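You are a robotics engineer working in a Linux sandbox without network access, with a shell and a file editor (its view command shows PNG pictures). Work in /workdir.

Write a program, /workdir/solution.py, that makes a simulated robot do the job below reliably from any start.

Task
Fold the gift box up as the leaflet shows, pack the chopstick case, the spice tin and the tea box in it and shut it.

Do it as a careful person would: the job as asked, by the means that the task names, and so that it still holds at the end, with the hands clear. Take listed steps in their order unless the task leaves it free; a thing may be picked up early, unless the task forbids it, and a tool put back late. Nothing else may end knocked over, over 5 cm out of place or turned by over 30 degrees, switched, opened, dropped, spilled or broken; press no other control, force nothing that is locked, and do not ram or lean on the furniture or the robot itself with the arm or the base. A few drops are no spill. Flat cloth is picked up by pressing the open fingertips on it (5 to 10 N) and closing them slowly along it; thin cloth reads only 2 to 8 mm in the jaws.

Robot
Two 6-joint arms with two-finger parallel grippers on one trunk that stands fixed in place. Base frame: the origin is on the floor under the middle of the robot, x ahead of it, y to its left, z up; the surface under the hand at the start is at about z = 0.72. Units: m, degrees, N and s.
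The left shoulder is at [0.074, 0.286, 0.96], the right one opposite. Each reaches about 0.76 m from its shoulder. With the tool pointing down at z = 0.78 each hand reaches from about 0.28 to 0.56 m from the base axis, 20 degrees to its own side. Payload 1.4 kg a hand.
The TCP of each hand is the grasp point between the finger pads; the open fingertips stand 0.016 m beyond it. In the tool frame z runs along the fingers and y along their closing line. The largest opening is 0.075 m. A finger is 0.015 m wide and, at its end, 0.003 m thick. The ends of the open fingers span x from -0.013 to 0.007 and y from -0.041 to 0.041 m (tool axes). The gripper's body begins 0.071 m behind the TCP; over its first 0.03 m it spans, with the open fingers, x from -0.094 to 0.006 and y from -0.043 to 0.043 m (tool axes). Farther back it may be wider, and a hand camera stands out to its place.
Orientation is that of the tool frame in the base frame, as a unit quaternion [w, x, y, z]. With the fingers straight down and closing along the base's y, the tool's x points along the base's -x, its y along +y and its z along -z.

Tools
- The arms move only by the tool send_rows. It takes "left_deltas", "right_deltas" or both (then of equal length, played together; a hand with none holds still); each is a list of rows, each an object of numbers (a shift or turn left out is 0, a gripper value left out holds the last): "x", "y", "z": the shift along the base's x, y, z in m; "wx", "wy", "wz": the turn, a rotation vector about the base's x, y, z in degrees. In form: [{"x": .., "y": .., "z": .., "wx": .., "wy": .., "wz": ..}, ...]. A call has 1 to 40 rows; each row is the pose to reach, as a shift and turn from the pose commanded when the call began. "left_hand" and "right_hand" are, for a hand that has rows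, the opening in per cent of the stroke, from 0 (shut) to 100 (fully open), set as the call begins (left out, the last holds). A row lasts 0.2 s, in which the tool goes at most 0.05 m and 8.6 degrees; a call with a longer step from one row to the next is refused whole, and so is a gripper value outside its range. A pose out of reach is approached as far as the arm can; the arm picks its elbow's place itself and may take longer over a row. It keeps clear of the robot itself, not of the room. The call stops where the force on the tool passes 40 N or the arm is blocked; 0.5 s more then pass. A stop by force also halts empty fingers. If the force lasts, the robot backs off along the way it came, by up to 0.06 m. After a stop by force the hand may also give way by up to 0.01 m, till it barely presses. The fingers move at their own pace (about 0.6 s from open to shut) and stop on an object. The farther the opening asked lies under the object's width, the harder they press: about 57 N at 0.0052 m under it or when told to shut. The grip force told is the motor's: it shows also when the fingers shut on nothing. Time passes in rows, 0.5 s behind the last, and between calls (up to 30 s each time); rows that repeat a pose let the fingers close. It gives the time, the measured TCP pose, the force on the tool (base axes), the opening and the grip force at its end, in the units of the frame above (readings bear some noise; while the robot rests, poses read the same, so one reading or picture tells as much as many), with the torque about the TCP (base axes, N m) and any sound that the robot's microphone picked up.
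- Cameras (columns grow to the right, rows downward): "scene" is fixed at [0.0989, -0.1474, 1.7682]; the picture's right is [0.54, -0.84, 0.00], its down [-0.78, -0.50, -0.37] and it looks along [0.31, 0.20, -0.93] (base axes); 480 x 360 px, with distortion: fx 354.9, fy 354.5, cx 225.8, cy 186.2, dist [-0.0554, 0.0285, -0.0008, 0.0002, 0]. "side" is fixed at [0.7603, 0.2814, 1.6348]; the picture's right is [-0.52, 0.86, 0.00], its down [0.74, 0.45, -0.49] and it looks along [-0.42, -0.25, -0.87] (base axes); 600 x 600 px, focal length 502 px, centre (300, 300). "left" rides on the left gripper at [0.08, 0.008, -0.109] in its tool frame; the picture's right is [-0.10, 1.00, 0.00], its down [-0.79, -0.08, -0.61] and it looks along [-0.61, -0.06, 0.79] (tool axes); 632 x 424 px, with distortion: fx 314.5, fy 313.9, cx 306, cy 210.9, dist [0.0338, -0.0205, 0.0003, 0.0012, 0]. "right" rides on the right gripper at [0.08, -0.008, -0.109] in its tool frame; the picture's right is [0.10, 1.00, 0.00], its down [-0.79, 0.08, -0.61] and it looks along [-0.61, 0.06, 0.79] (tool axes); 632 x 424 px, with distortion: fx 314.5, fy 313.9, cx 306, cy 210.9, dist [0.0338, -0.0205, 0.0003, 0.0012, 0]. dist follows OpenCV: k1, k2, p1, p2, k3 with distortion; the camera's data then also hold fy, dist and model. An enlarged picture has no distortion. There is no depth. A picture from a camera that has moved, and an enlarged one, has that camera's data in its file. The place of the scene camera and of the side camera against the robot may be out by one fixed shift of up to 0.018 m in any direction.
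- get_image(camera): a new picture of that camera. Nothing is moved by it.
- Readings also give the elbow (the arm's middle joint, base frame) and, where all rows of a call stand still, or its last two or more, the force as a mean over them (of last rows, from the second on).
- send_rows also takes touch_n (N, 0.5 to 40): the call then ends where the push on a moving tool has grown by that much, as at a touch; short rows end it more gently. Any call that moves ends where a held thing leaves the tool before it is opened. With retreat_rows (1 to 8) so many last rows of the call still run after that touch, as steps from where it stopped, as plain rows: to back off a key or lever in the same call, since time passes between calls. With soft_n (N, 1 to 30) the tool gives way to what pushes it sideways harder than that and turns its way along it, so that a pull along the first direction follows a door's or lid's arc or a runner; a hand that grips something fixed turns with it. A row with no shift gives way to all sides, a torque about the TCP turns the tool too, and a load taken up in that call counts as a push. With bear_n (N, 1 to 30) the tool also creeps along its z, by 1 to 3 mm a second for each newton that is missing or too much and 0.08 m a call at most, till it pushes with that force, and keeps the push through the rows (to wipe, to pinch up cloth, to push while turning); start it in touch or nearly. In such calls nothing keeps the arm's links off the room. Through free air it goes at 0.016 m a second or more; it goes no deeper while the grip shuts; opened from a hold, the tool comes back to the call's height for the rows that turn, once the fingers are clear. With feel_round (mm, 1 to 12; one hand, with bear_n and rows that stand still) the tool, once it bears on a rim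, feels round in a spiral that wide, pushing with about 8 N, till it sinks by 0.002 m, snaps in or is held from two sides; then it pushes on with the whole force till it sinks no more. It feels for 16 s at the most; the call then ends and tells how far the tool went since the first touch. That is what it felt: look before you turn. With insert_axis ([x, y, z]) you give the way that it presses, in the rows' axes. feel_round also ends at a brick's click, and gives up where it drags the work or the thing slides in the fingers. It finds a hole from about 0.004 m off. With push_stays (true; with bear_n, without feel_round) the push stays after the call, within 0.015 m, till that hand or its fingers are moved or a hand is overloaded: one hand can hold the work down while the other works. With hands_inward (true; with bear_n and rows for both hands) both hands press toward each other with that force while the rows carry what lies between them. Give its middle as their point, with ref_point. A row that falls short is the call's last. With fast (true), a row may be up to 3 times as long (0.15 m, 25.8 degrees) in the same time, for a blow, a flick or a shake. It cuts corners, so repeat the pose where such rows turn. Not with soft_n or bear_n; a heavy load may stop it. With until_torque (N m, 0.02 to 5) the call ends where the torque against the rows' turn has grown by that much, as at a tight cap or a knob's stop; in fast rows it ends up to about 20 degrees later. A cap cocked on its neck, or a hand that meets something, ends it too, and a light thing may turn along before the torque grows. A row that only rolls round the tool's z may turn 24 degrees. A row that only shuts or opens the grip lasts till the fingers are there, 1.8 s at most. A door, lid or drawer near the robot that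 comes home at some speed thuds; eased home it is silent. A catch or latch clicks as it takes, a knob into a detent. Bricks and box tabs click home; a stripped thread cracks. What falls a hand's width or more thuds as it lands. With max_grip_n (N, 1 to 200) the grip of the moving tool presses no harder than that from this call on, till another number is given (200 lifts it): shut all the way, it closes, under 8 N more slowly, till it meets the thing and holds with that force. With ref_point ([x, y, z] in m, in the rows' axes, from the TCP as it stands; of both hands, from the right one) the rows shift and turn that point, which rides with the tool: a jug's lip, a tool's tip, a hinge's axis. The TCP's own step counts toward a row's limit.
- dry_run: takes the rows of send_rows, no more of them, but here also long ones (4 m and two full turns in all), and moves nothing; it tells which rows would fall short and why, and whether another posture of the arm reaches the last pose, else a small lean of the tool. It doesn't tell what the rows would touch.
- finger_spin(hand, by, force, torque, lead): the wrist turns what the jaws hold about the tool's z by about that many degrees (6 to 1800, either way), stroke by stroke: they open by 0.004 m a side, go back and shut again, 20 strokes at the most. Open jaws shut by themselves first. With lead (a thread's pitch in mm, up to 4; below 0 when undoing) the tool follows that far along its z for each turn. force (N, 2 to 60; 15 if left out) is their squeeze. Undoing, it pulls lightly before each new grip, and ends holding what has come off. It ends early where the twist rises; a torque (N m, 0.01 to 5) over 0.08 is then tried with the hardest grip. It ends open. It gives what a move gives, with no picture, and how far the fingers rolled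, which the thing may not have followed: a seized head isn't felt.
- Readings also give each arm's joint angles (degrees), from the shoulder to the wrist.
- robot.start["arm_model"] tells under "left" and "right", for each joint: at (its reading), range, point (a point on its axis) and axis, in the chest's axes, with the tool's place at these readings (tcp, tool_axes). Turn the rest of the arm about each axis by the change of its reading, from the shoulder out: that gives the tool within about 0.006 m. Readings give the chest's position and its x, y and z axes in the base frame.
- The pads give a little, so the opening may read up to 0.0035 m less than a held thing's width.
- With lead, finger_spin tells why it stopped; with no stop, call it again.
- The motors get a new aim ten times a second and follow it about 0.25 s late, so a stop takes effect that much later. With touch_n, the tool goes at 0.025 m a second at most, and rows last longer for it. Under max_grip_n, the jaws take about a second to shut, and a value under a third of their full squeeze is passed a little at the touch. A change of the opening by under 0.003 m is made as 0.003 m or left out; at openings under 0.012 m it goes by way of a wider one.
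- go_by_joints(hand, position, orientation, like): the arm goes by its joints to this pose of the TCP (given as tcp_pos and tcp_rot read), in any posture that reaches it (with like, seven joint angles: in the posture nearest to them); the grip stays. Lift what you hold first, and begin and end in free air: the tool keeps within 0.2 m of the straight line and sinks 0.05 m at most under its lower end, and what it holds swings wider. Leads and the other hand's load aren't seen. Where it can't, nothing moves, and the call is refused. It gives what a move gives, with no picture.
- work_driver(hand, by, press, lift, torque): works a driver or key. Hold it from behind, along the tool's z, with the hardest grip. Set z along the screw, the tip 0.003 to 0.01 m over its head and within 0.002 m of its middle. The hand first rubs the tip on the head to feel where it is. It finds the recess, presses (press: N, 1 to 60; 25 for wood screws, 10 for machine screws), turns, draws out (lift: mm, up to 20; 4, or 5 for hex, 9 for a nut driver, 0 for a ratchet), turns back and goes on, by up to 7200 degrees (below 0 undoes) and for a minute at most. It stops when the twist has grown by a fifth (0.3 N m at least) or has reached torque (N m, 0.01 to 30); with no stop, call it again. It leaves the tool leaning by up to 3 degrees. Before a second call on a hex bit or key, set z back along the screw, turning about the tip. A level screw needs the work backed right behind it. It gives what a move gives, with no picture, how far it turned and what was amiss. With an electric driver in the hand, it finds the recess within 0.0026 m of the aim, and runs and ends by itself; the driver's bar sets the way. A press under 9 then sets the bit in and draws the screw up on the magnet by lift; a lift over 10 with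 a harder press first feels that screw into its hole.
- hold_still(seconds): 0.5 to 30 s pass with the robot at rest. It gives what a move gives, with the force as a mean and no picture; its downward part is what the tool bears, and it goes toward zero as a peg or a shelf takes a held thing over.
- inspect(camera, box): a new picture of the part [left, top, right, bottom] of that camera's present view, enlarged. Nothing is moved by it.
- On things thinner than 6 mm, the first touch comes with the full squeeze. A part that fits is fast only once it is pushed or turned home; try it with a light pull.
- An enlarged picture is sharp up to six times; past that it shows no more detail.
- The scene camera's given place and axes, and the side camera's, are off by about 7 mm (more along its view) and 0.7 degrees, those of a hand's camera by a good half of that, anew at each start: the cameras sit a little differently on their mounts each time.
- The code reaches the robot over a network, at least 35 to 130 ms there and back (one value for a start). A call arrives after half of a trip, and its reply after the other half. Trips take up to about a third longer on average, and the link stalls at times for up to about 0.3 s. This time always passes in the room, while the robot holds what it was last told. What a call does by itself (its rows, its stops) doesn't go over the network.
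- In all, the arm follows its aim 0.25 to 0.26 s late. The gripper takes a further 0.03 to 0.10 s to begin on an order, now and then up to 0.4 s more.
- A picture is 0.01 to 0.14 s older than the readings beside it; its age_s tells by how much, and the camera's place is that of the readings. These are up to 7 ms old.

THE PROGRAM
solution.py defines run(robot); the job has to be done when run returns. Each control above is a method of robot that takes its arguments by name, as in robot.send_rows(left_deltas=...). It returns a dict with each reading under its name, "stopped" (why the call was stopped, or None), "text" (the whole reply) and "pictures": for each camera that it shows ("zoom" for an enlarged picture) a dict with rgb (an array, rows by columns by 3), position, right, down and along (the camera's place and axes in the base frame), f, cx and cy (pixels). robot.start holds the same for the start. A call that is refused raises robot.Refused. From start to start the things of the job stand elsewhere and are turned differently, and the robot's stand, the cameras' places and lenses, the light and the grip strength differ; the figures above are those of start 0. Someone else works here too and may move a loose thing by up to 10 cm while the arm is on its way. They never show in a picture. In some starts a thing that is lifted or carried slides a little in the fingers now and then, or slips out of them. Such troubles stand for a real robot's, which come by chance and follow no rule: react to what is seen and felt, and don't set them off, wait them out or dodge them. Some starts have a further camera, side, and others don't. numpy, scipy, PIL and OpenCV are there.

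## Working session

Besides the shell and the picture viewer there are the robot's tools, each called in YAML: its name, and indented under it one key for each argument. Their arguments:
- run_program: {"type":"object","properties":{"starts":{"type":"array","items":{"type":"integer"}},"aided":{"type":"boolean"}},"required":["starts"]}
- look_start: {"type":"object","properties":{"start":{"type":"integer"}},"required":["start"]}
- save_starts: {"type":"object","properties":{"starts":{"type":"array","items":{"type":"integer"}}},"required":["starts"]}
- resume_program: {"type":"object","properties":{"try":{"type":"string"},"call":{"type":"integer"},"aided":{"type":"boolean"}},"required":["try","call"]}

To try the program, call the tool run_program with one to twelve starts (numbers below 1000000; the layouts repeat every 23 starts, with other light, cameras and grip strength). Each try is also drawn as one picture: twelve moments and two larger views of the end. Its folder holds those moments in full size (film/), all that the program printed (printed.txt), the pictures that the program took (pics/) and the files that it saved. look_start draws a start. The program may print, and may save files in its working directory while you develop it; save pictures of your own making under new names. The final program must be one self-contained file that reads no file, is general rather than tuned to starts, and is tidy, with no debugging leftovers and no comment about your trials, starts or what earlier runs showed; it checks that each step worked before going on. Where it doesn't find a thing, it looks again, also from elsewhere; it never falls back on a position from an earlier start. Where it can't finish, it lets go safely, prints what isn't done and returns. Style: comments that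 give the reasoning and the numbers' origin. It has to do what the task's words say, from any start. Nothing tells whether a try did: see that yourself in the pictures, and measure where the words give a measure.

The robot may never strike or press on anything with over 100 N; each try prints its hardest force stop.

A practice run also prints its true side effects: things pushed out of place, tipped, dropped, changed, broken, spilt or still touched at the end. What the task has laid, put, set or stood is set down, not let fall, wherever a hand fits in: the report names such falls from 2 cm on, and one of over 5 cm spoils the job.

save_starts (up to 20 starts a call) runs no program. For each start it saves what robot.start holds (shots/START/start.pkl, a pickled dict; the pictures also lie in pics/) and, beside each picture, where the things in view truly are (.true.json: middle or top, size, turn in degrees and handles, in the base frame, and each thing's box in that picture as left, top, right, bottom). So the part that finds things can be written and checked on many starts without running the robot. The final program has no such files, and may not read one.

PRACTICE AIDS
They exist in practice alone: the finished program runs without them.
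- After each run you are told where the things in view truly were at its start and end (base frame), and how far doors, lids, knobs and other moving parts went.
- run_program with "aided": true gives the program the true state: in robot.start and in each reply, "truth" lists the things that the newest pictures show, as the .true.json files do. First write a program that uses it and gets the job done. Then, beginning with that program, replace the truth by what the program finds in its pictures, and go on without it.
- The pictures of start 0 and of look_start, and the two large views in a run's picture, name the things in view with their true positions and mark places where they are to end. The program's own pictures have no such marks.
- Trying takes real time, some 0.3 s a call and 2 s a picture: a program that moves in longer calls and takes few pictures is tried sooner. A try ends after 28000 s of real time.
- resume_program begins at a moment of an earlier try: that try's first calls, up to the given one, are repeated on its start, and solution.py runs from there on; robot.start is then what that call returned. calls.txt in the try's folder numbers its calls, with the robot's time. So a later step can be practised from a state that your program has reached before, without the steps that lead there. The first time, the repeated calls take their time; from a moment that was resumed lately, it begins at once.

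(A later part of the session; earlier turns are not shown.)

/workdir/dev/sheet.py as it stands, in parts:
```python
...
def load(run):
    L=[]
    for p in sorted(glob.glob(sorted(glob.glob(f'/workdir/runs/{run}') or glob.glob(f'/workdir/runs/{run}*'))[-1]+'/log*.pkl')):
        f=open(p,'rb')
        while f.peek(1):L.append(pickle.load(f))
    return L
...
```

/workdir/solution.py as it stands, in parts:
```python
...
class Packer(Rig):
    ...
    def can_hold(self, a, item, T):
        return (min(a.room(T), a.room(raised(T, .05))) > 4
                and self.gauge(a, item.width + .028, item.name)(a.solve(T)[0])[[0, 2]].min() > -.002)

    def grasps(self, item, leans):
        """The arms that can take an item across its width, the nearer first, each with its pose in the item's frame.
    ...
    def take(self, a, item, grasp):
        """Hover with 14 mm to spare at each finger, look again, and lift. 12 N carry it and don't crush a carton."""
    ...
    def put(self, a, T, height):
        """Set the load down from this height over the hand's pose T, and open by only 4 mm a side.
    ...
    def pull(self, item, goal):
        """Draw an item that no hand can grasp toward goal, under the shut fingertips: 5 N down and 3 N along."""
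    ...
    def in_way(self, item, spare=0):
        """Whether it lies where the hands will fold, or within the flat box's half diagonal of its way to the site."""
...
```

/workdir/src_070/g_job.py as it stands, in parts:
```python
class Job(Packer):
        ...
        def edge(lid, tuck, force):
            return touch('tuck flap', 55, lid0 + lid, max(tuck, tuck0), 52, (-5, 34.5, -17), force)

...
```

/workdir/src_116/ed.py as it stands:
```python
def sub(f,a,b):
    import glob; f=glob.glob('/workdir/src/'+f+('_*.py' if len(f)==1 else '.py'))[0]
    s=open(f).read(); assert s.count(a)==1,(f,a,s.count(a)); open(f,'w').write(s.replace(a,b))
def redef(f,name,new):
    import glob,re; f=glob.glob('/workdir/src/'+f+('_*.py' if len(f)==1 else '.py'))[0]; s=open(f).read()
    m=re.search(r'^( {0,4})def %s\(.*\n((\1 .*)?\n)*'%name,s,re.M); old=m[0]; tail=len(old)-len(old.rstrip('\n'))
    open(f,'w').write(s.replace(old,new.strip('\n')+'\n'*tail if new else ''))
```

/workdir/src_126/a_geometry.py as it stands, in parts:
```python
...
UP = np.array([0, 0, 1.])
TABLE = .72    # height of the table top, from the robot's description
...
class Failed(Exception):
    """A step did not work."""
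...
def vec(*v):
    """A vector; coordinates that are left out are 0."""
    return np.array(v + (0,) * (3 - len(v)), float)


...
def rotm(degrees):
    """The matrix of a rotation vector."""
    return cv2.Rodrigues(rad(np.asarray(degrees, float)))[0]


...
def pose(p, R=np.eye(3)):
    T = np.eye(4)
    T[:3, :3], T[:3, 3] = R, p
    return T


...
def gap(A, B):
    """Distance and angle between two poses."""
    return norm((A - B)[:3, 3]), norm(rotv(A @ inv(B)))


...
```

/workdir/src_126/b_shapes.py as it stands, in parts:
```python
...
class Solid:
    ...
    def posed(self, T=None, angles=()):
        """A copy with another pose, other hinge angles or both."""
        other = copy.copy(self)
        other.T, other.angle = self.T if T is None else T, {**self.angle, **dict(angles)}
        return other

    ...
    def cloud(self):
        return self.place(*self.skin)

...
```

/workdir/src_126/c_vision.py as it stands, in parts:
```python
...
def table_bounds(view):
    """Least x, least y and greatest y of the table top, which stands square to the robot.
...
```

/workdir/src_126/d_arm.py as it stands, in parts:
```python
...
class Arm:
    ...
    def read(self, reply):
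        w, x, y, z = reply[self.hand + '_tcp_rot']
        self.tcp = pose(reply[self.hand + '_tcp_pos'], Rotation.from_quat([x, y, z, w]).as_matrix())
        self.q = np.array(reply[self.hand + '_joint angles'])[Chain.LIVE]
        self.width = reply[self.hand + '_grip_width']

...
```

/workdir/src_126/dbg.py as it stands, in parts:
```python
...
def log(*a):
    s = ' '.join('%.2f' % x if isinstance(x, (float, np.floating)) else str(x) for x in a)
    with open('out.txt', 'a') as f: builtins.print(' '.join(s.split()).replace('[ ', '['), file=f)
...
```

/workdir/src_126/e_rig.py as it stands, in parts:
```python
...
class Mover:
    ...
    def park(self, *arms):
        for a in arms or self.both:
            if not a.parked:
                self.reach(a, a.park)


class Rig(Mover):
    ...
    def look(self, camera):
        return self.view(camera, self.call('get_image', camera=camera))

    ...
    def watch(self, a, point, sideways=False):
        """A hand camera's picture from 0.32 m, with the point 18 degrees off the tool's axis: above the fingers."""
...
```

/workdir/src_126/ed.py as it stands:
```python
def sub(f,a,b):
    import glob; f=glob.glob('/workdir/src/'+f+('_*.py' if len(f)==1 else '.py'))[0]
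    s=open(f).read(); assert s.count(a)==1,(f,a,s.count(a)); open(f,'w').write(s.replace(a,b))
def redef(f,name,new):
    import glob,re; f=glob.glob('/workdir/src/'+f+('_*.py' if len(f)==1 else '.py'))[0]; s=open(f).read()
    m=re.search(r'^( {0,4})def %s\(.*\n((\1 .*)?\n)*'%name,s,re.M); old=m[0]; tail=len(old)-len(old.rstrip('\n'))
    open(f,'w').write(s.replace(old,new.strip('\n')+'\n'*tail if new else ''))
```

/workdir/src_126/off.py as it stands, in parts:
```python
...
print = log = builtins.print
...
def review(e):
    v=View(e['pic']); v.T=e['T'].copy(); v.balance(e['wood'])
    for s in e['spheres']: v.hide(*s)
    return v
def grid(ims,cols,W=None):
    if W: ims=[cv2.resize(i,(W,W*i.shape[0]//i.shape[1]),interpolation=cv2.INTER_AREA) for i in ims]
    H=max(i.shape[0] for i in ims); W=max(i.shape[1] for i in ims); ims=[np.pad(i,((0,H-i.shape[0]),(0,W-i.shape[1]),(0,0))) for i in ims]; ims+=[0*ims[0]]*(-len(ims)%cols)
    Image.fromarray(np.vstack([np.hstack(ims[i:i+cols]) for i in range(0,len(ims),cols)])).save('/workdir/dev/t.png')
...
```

View /workdir/dev/t.png

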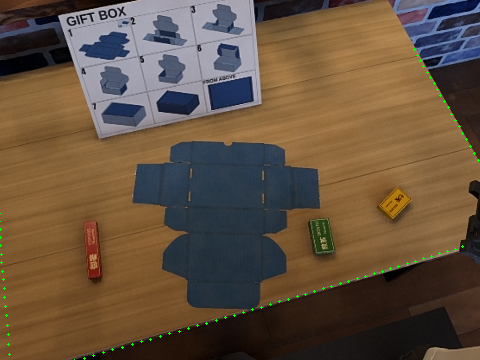

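```bash
cd /workdir && cat > /tmp/q.py <<'E'
exec(open('/workdir/src/off.py').read())
for r in '123_start1017','120_start1030':
    seen=set()
    for e in load(r):
        if e.get('cam') in ('left','right') and e['tag']=='watch' and abs(e['T'][1,3])>.3 and (k:=(e['cam'],round(e['T'][1,3],1))) not in seen:
            seen.add(k); v=review(e); print(r,e['n'],e['cam'],v.T[:3,3]*1e3,np.array(table_bounds(v))*1e3)
E
python3 /tmp/q.py; cat runs/126_start2005/calls.txt | awk '{t=$2; if ($1>255 && $1<345) printf "%s%s ", ($4=="send_rows"? sprintf("%.1f",t-p) : ($4=="inspect"?"Z":"I")), ($1%10==0?"["$1"@"int(t)"]":""); p=t}'; ls runs/126_start2005/film
```

```text
123_start1017 364 left [227.5 317.6 970.9] [336. -52. 432.]
123_start1017 367 right [ 223.3 -334.5  982.9] [ 336. -732.   12.]
3.2 3.8 1.2 1.3 1.3[260@573] 2.7 1.3 1.6 1.7 5.2 5.2 Z 5.2 I 5.0[270@601] 5.1 I 5.1 Z 7.7 Z 1.6 1.2 2.8 Z[280@625] 5.6 3.6 1.3 0.8 0.8 1.5 1.4 1.0 2.0 1.5[290@645] 1.6 5.5 5.4 Z 4.5 I 4.5 5.0 I 4.7[300@676] Z 6.8 Z Z I 1.6 1.2 0.8 7.3 Z[310@695] Z Z 4.0 I 4.3 5.7 I 5.9 Z 5.4[320@721] Z 1.7 1.9 1.7 1.4 5.1 Z 5.0 Z 1.6[330@740] 1.2 1.1 1.2 1.2 2.9 1.0 1.4 1.4 5.4 Z[340@757] 5.9 Z 1.4 1.4 00_0s.png
01_33s.png
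02_77s.png
03_129s.png
04_212s.png
05_344s.png
06_487s.png
07_672s.png
08_837s.png
09_1032s.png
10_1210s.png
11_1473s.png
```

```bash
cd /workdir && python3 - <<'E'
import sys; sys.path.insert(0,'src')
from ed import sub,redef
redef('f','set_aside','''
    def free_spots(self, item):
        """Where the item could lie beside the work: the nearest first, but last those close to the table's edge."""
        others = cKDTree(np.vstack([t.cloud() for t in (self.box, *self.items.values())
                                    if t.T is not None and t.name != item.name]))
        (near, right, left), cost = self.bounds, {}
        for x, y, yaw in itertools.product(np.arange(.36, .55, .03), (-.45, -.37, .37, .45), (0, 180)):
            spot = item.posed(pose(self.home + (x, y, TABLE + item.height), rotm(yaw * UP)))
            points = spot.cloud()
            margin = min(points[:, 0].min() - near, points[:, 1].min() - right, left - points[:, 1].max())
            if margin > .005 and not self.in_way(spot, .01) and others.query(points)[0].min() > .025:
                cost[spot] = np.dot(gap(spot.T, item.T), (1, .001)) + .3 * (margin < .015)
        return sorted(cost, key=cost.get)

    def set_aside(self, item):
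        """Bring an item to a free spot from which it can be packed later."""
        spots, side = self.free_spots(item), np.copysign(1, item.T[1, 3])
        if not any(spot.T[1, 3] * side > 0 for spot in spots):  # the scene camera may not show all of the table
            _, right, left = table_bounds(self.watch(self.arm[-side], vec(.4, .35 * side, TABLE)))
            self.bounds[1:] = min(self.bounds[1], right), max(self.bounds[2], left)
            log('bounds', self.bounds)
            spots = self.free_spots(item)
        if not spots:
            raise Failed(f'there is no room for the {item.name}')
        for a, grasp in self.grasps(item, (15, 30, 0, -20)):
            for spot in spots:
                if self.can_hold(a, item, spot.T @ grasp) and any(self.grasps(spot, [self.LEAN[item.name]])):
                    self.take(a, item, grasp)
                    self.put(a, spot.T @ grasp, .025)
                    return self.park(a)
        self.pull(item, spots[0].T[:3, 3])
''')
E
cat > /tmp/q.py <<'E'
exec(open('/workdir/src/off.py').read())
d='/workdir/runs/126_start2005'
C=[int(l.split()[0]) for l in open(d+'/calls.txt') if l.split()[-1] in('inspect','get_image')]
F=sorted([f for f in glob.glob(d+'/pics/*.png') if '/000_' not in f],key=lambda f:int(f.split('/')[-1].split('_')[0])); print(len(C),len(F))
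M=dict(zip(C,F)); ims=[]
for n in map(int,sys.argv[1:]):
    im=cv2.resize(np.array(Image.open(M[n]).convert('RGB')),(340,250)); cv2.putText(im,str(n),(3,16),0,.55,(255,255,255),2); ims.append(im)
grid(ims,4)
E
python3 /tmp/q.py 274 276 280 301 303 311 319 326; sed -n '/def back_ear/,/def clamp/p' src/g_job.py | grep -v "say(\|log("
```

```text
189 189
    def back_ear(self, a):
        """Push a back ear over to 160 degrees with shut fingers. The lid's wing above it leaves no room to pinch it,
        so the hand comes in low from the side, and swings toward the front as the ear goes round."""
        s, wall = a.s, self.box.frames()['back wall']

        def behind(angle, r=35):
            (c, n), t = cos_sin(angle), np.interp(angle, (40, 160), (0, 1))
            way = vec(*cos_sin(20 * t)) * (-s, 1, 0)
            return pose(apply(wall, mm(s * (88.4 + r * c + 4 * n), 90 - 18 * t, r * n - 5 * c - 3)),
                        rotm(self.push(10)) @ self.at((0,), (57 - 9 * t) * way, -way)[:3, :3])

        back = pose(self.push(0, .025))
        self.reach(a, back @ behind(0, 75), 0)
        self.move({a: [back @ behind(0, 41), behind(0, 39)] + [behind(d) for d in range(20, 81, 20)]}, .06)
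        self.confirm(a, 15)
        self.move({a: [behind(d) for d in range(100, 161, 20)]}, .08, rest=15)
        self.move({a: [behind(135), behind(110), behind(85), behind(30, 90)]}, .08)

    def ears(self, s):
        """Fold in both ears of one side.

        The other hand stands on the base with open fingers and 20 N, so that the box can't spin. It stands close to
        the ear's wall as a backstop: if that wall leans in, the ear digs into the card under it.
        """
        a, holder = self.arm[s], self.arm[-s]
        front, back = (f'{SIDE[s]} {end} ear' for end in ENDS)

        def inside(y, z):
            return self.astride((-35 * s, y, z), 36)

        def hold(y):
            self.rise(holder, .014)
            self.move({holder: [inside(y, 11), inside(y, 4), (inside(y, 4), -20 * UP)]}, .03)
            self.locate()

        self.shift()
        self.reach(holder, inside(10, 75), .054)
        self.recheck()
        self.doubts = [{ear: range(-10, 121, 5)} for ear in (front, back)]
        self.move({holder: [inside(10, 75), inside(10, 14)]})
        if self.box.angle[back] < 78:
            hold(28)
            self.back_ear(a)
            self.expect({back: 88, 'back wall': min(self.box.angle['back wall'], 67)})  # that push bends the wall out
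        if self.box.angle[front] < 78:
            self.expect({'front wall': min(self.box.angle['front wall'], 82)})  # and so does the backstop
            hold(-12)
            self.pinch_over(a, 'front wall', (88.4 * s, -87), axes((-.8 * s, .6, 0), vec(0, 1)))
            self.expect({front: 90})
        self.rise(holder, .075)
        self.study()
        self.require(78, front, back)

    def clamp(self, s):Traceback (most recent call last):
  File "/tmp/q.py", line 7, in <module>
    im=cv2.resize(np.array(Image.open(M[n]).convert('RGB')),(340,250)); cv2.putText(im,str(n),(3,16),0,.55,(255,255,255),2); ims.append(im)
                                      ~^^^
KeyError: 326
```

View /workdir/dev/t.png

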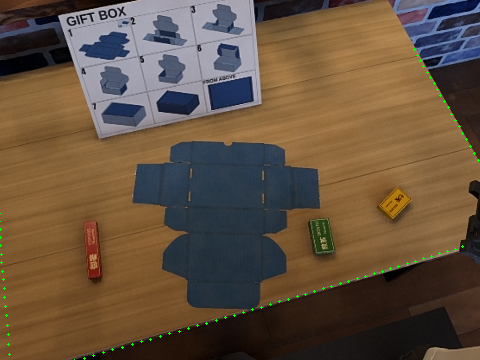

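```bash
cd /workdir && ls src && diff -r src src_126 | head -150
```

```text
a_geometry.py
b
b_shapes.py
c_vision.py
cmp
d_arm.py
dbg.py
e_rig.py
ed.py
f
f_goods.py
fake.py
fin
g_job.py
h_run.py
he
it
l
mk
off.py
p
s
sl
t1.py
t10.py
t11.py
t12.py
t13.py
t14.py
t15.py
t16.py
t17.py
t18.py
t19.py
t2.py
t20.py
t3.py
t4.py
t5.py
t6.py
t7.py
t8.py
t9.py
x.py
x2.py
diff -r src/f_goods.py src_126/f_goods.py
161,162c161,162
<     def free_spots(self, item):
<         """Where the item could lie beside the work: the nearest first, but last those close to the table's edge."""
---
>     def set_aside(self, item):
>         """Bring an item to the nearest free spot beside the work from which it can be packed later."""
165c165
<         (near, right, left), cost = self.bounds, {}
---
>         (near, right, left), spots = self.bounds, []
170,181c170,172
<             if margin > .005 and not self.in_way(spot, .01) and others.query(points)[0].min() > .025:
<                 cost[spot] = np.dot(gap(spot.T, item.T), (1, .001)) + .3 * (margin < .015)
<         return sorted(cost, key=cost.get)
< 
<     def set_aside(self, item):
<         """Bring an item to a free spot from which it can be packed later."""
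<         spots, side = self.free_spots(item), np.copysign(1, item.T[1, 3])
<         if not any(spot.T[1, 3] * side > 0 for spot in spots):  # the scene camera may not show all of the table
<             _, right, left = table_bounds(self.watch(self.arm[-side], vec(.4, .35 * side, TABLE)))
<             self.bounds[1:] = min(self.bounds[1], right), max(self.bounds[2], left)
<             log('bounds', self.bounds)
<             spots = self.free_spots(item)
---
>             if margin > .015 and not self.in_way(spot, .01) and others.query(points)[0].min() > .025:
>                 spots.append(spot)
>         spots.sort(key=lambda there: np.dot(gap(there.T, item.T), (1, .001)))
Only in src: t20.py
```

```bash
cd /workdir && cat /tmp/q.py; src/p 126 | head -150
```

```text
exec(open('/workdir/src/off.py').read())
d='/workdir/runs/126_start2005'
C=[int(l.split()[0]) for l in open(d+'/calls.txt') if l.split()[-1] in('inspect','get_image')]
F=sorted([f for f in glob.glob(d+'/pics/*.png') if '/000_' not in f],key=lambda f:int(f.split('/')[-1].split('_')[0])); print(len(C),len(F))
M=dict(zip(C,F)); ims=[]
for n in map(int,sys.argv[1:]):
    im=cv2.resize(np.array(Image.open(M[n]).convert('RGB')),(340,250)); cv2.putText(im,str(n),(3,16),0,.55,(255,255,255),2); ims.append(im)
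grid(ims,4)
2002: edges: the chopstick case has been moved|The box is folded, packed and shut.|
2003: The box is folded, packed and shut.|
2004: pack: the chopstick case has been moved|The box is folded, packed and shut.|
2005: ears: a hand fell short|ears: the box is not where and as it should be|ears: the box has been moved|ears: the right front ear is folded by only 1 degrees|ears: the box is not where and as it should be|The box is folded, packed and shut.|
2006: The box is folded, packed and shut.|
2007: The box is folded, packed and shut.|
2008: The box is folded, packed and shut.|
2015: The box is folded, packed and shut.|
2016: The box is folded, packed and shut.|
2017: The box is folded, packed and shut.|
2019: edges: there is no room for the chopstick case|edges: there is no room for the chopstick case|edges: there is no room for the chopstick case|edges: there is no room for the chopstick case|edges: there is no room for the chopstick case|edges: there is no room for the chopstick case|edges: there is no room for the chopstick case|Not done: raise the ends of the flat box; fold up the front and the back wall; fold in the left ears; fold in the right ears; roll in the right side wall; roll in the left
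2023: The box is folded, packed and shut.|
```

```bash
cd /workdir && cat src/f_goods.py
```

```text
# ------------------------------------------------------------------------------------------------------------ the items

class Packer(Rig):
    """Finds and carries the three items."""
    # The middle of each item's top in the box, in mm, and its turn. All in one layer they would leave no room for
    # the fingers, so the tin and the tea box lie side by side and the case across them, 25 mm under the rim.
    PLACES = {'spice tin': ((-31, 4, 20), 90), 'tea box': ((31, 4, 20), 90), 'chopstick case': ((0, 10, 37), 0)}
    # By so much the hand leans along the item as it packs it, which keeps the wrist off the upright lid.
    LEAN = {'spice tin': 30, 'tea box': 30, 'chopstick case': 0}

    def spot(self, item, views, half):
        """Look for an item up to half from its pose, and note where it is. Tells whether it was seen."""
        # In the box its sides are too dark to show, so they are folded away under its top.
        shape = item.posed(angles=dict.fromkeys(item.panels, -150)) if self.in_box(item) else item
        guess, score = search(views, shape, (half, half), range(-90, 90, 6), .002, self.box)
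        # Glare can lead the search astray, so the fit also begins from the old pose.
        seen = max((fit(views, first, (12, 8, 4, 3), screen=self.box) for first in (guess, shape)),
                   key=lambda fitted: fitted.points)
        log('#%d spot' % self.calls, item.name, score, seen.points, seen.share, item_error(self, seen))
        # Anything else has a score below 0; 12 points are 5 cm of edge, more than any one end.
        if score + seen.share > .45 and seen.share > .25 and seen.points > 12:
            self.items[item.name] = item.posed(seen.T)
            return True
        return False

    def peer(self):
        """Both hands' views into the box, past the lid. The box is measured anew in them."""
        views = [self.watch(a, apply(self.box.T, mm(0, 40, 20)), sideways=True) for a in self.both]
        self.resolve(views + [self.zoom(self.box, .04)])
        return views

    def find(self, name, hands=()):
        """Look where the item was last seen, over the whole table, from either hand at two places, and in the box."""
        item = self.items[name]
        if item.T is not None and self.spot(item, [self.zoom(item, .05)] + [self.look(a.hand) for a in hands], .05):
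            return self.items[name]
        self.park()
        anywhere = item.posed(pose((.5, 0, TABLE + item.height)))
        for a, place in [(None, None)] + [(a, vec(.4, -a.s * y, TABLE)) for y in (0, .35) for a in self.both]:
            view = self.watch(a, place) if a else self.look('scene')
            guess = search([view], anywhere, (.35, .62), range(0, 180, 10))[0]
            if self.spot(guess, [view if a else self.zoom(guess, .05)], .04):
                return self.items[name]
        inside = item.posed(self.box.T @ pose(mm(*self.PLACES[name][0])))
        if self.in_box(inside) and self.spot(inside, self.peer(), .08):
            return self.items[name]
        raise Failed(f'the {name} is not to be seen')

    def can_hold(self, a, item, T):
        return (min(a.room(T), a.room(raised(T, .05))) > 4
                and self.gauge(a, item.width + .028, item.name)(a.solve(T)[0])[[0, 2]].min() > -.002)

    def grasps(self, item, leans):
        """The arms that can take an item across its width, the nearer first, each with its pose in the item's frame.

        The fingertips end 6 mm over the table, and their pads' middle lies 2 mm off the tool's axis.
        """
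        for lean in leans:
            options = [(a, pose((.006 - item.height) * UP, axes(-UP, vec(way)) @ rotm((0, -lean, 0))) @ pose(mm(2)))
                       for a in self.both for way in (1, -1)]
            options.sort(key=lambda o: 300 * norm(o[0].outward(item.T[:3, 3])) - o[0].room(item.T @ o[1]))
            yield from ((a, grasp) for a, grasp in options if self.can_hold(a, item, item.T @ grasp))

    def take(self, a, item, grasp):
        """Hover with 14 mm to spare at each finger, look again, and lift. 12 N carry it and don't crush a carton."""
        self.reach(a, raised(item.T @ grasp, .045), item.width + .028)
        seen = self.find(item.name, [a])
        if np.greater(gap(item.T, seen.T), (.02, 10)).any():
            raise Failed(f'the {item.name} has been moved')
        # The hand's camera looks along the item, so it corrects only the turn and the place across it.
        T = seen.T @ pose(vec((inv(seen.T) @ item.T)[0, 3])) @ grasp
        self.reach(a, raised(T, .025))
        self.move({a: T}, .05)
        self.grip(a, 12)
        log('width', a.width * 1e3)
        if abs(a.width - item.height) < .004:
            self.lay_flat(a, item.posed(T @ inv(grasp)))
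            raise Failed(f'the {item.name} stood on its side')
        if abs(a.width - item.width) > .006:
            raise Failed(f'the {item.name} was not caught')
        a.load, a.source = item.posed(inv(grasp)), T
        self.items[item.name] = Item(item.name)
        self.move({a: raised(T, .025)}, .08)
        say(self, 'taken')

    def lay_flat(self, a, item):
        """Lay down a gripped item that stands on its narrow side, as it may after a slip.

        It is rolled about a lower edge, well past the 31 degrees at which the stoutest item tips, and slides off the
        lower finger as that is drawn back. The pale seam round it runs nearer to its lid, so rolling it away from
        the seam, if the arm can, brings the lid on top.
        """
        view, strip = self.look(a.hand), table_grid((item.width - item.height) * UP, (.03, .0055), .0005)
        pale = view.at(view.rgb[..., 1], view.project(apply(a.tip @ inv(a.wanted) @ item.T, strip))).mean(0)
        seam = np.copysign(1, strip[0, pale.argmax(), 1])
        log('seam', seam, pale.round())
        for way in -seam, seam:
            roll = turn(item.height * vec(0, way / 2, -1), vec(-way), 48)
            T = raised(item.T @ roll @ inv(item.T) @ a.wanted, .004)
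            if self.can_hold(a, item, T):
                self.move({a: [raised(a.wanted, .004), T]}, .03, 25)
                self.set_jaws(a, item.height + .006, rest=3)
                self.move({a: T @ pose(-item.width * UP)}, .03)
                return

    def slide(self, a):
        """See how far the load has slid lengthwise in the jaws. Gives the hand's shift that makes up for it."""
        views, before = [self.look(a.hand)], a.load.T
        held = a.load.posed(a.tip @ before)
        seen = fit(views, search(views, held, (.024, .024), [0], .002)[0], (12, 8, 4), (.01, .002, .004, 0, 6, 2))
        log('slide', seen.points, seen.share, (inv(held.T) @ seen.T)[:3, 3] * 1e3, rotv(inv(held.T) @ seen.T))
        if seen.share > .4:  # the walls leave the hand 15 mm to shift in
            a.load = a.load.posed(before @ pose(vec(np.clip((inv(held.T) @ seen.T)[0, 3], -.015, .015))))
        return before @ inv(a.load.T)

    def put(self, a, T, height):
        """Set the load down from this height over the hand's pose T, and open by only 4 mm a side.

        It aims 2 mm short. A hand that pressed would sink as it opens, and drag along what lies under the load.
        """
        self.reach(a, raised(T, height))
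        if not a.laden:
            raise Failed(f'the {a.load.name} has slipped out')
        T = T @ self.slide(a)
        say(self, 'over')
        self.move({a: [raised(T, height), raised(T, .008)]}, .07, rest=0)
        self.move({a: raised(T, .002)}, .02, rest=2)
        item, a.load = a.load.posed(T @ a.load.T), None
        self.set_jaws(a, item.width + .008, rest=3)
        say(self, 'put')
        self.move({a: raised(T, height + .01)}, .07)
        self.items[item.name] = item

    def pull(self, item, goal):
        """Draw an item that no hand can grasp toward goal, under the shut fingertips: 5 N down and 3 N along."""
        p = item.T[:3, 3]
        a = min(self.both, key=lambda arm: norm(arm.outward(p)))
        out, way = unit(a.outward(p)), unit(goal - p)
        options = [pose(p, axes(lean * out - UP, -out)) for lean in (.1, .4, .6, .8, 1)]
        T = next((T for T in options if a.room(raised(T, .03)) > 4), options[-1])
        self.reach(a, raised(T, .025), 0)
        if norm(self.find(item.name, [a]).T[:3, 3] - p) < .008:
            shift, force = pose(way * min(norm(goal - p), .15)), 3 * way - 5 * UP
            self.move({a: [T, (T, -5 * UP)]}, .03)
            self.move({a: [(T, force), (shift @ T, force), shift @ T, raised(shift @ T, .04)]}, .06)
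            self.items[item.name] = item.posed(shift @ item.T)
            say(self, 'pulled')
        self.park(a)

    def in_way(self, item, spare=0):
        """Whether it lies where the hands will fold, or within the flat box's half diagonal of its way to the site."""
        points = item.cloud()
        near = (abs(points[:, 1] - self.site[1]) < .335) & (points[:, 0] < self.site[0] + .13)
        if self.box.angle['back wall'] > 45:
            return near.any()
        track = np.linspace(apply(self.box.T, mm(0, 45)), self.site, 8)
        return near.any() or norm(points[:, None] - track, axis=2).min() < .255 + spare

    def free_spots(self, item):
        """Where the item could lie beside the work: the nearest first, but last those close to the table's edge."""
        others = cKDTree(np.vstack([t.cloud() for t in (self.box, *self.items.values())
                                    if t.T is not None and t.name != item.name]))
        (near, right, left), cost = self.bounds, {}
        for x, y, yaw in itertools.product(np.arange(.36, .55, .03), (-.45, -.37, .37, .45), (0, 180)):
            spot = item.posed(pose(self.home + (x, y, TABLE + item.height), rotm(yaw * UP)))
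            points = spot.cloud()
            margin = min(points[:, 0].min() - near, points[:, 1].min() - right, left - points[:, 1].max())
            if margin > .005 and not self.in_way(spot, .01) and others.query(points)[0].min() > .025:
                cost[spot] = np.dot(gap(spot.T, item.T), (1, .001)) + .3 * (margin < .015)
        return sorted(cost, key=cost.get)

    def set_aside(self, item):
        """Bring an item to a free spot from which it can be packed later."""
        spots, side = self.free_spots(item), np.copysign(1, item.T[1, 3])
        if not any(spot.T[1, 3] * side > 0 for spot in spots):  # the scene camera may not show all of the table
            _, right, left = table_bounds(self.watch(self.arm[-side], vec(.4, .35 * side, TABLE)))
            self.bounds[1:] = min(self.bounds[1], right), max(self.bounds[2], left)
            log('bounds', self.bounds)
            spots = self.free_spots(item)
        if not spots:
            raise Failed(f'there is no room for the {item.name}')
        for a, grasp in self.grasps(item, (15, 30, 0, -20)):
            for spot in spots:
                if self.can_hold(a, item, spot.T @ grasp) and any(self.grasps(spot, [self.LEAN[item.name]])):
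                    self.take(a, item, grasp)
                    self.put(a, spot.T @ grasp, .025)
                    return self.park(a)
        self.pull(item, spots[0].T[:3, 3])

    def clear(self):
        """Set aside what is in the way of the folding, the outermost first."""
        for _ in range(8):
            blocking = [item for item in map(self.find, GOODS) if self.in_way(item)]
            if not blocking:
                return
            self.set_aside(max(blocking, key=lambda item: abs(item.T[1, 3])))
        raise Failed('the items are still in the way')

    def in_box(self, item):
        return len(self.locked) == 2 and (abs(apply(inv(self.box.T), item.T[:3, 3])) < mm(80, 50, 60)).all()

    def pack(self, name):
        """Lay an item in its place in the box, and see that it lies there."""
        for _ in range(4):
            item = self.find(name)
            if self.in_box(item):
                return
            a, grasp = next(self.grasps(item, [self.LEAN[name]]), (None, None))
            if a:
                break
            self.set_aside(item)
        else:
            raise Failed(f'the {name} cannot be grasped')
        self.take(a, item, grasp)
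        self.locate()
        middle, yaw = self.PLACES[name]
        way = np.sign(grasp[0, 0])
        place = pose(mm(*middle), rotm(-way * yaw * UP))
        if not yaw:  # the case lies along the lid, so it is rolled with the hand, about its lower front edge
            place = turn(mm(0, -4, 20), vec(1), 15) @ place @ turn(vec(0), UP, 180 * (way != a.s))
        self.put(a, self.box.T @ place @ grasp, .098 - place[2, 3])  # its underside passes 18 mm over the rim
        self.park(a)
        self.locate()
        self.items[name] = item.posed(self.box.T @ pose(mm(*middle), rotm(yaw * UP)))
        if not self.in_box(self.find(name)):
            raise Failed(f'the {name} does not lie inside the box')
        log('packed', apply(inv(self.box.T), self.items[name].T[:3, 3]) * 1e3)
```

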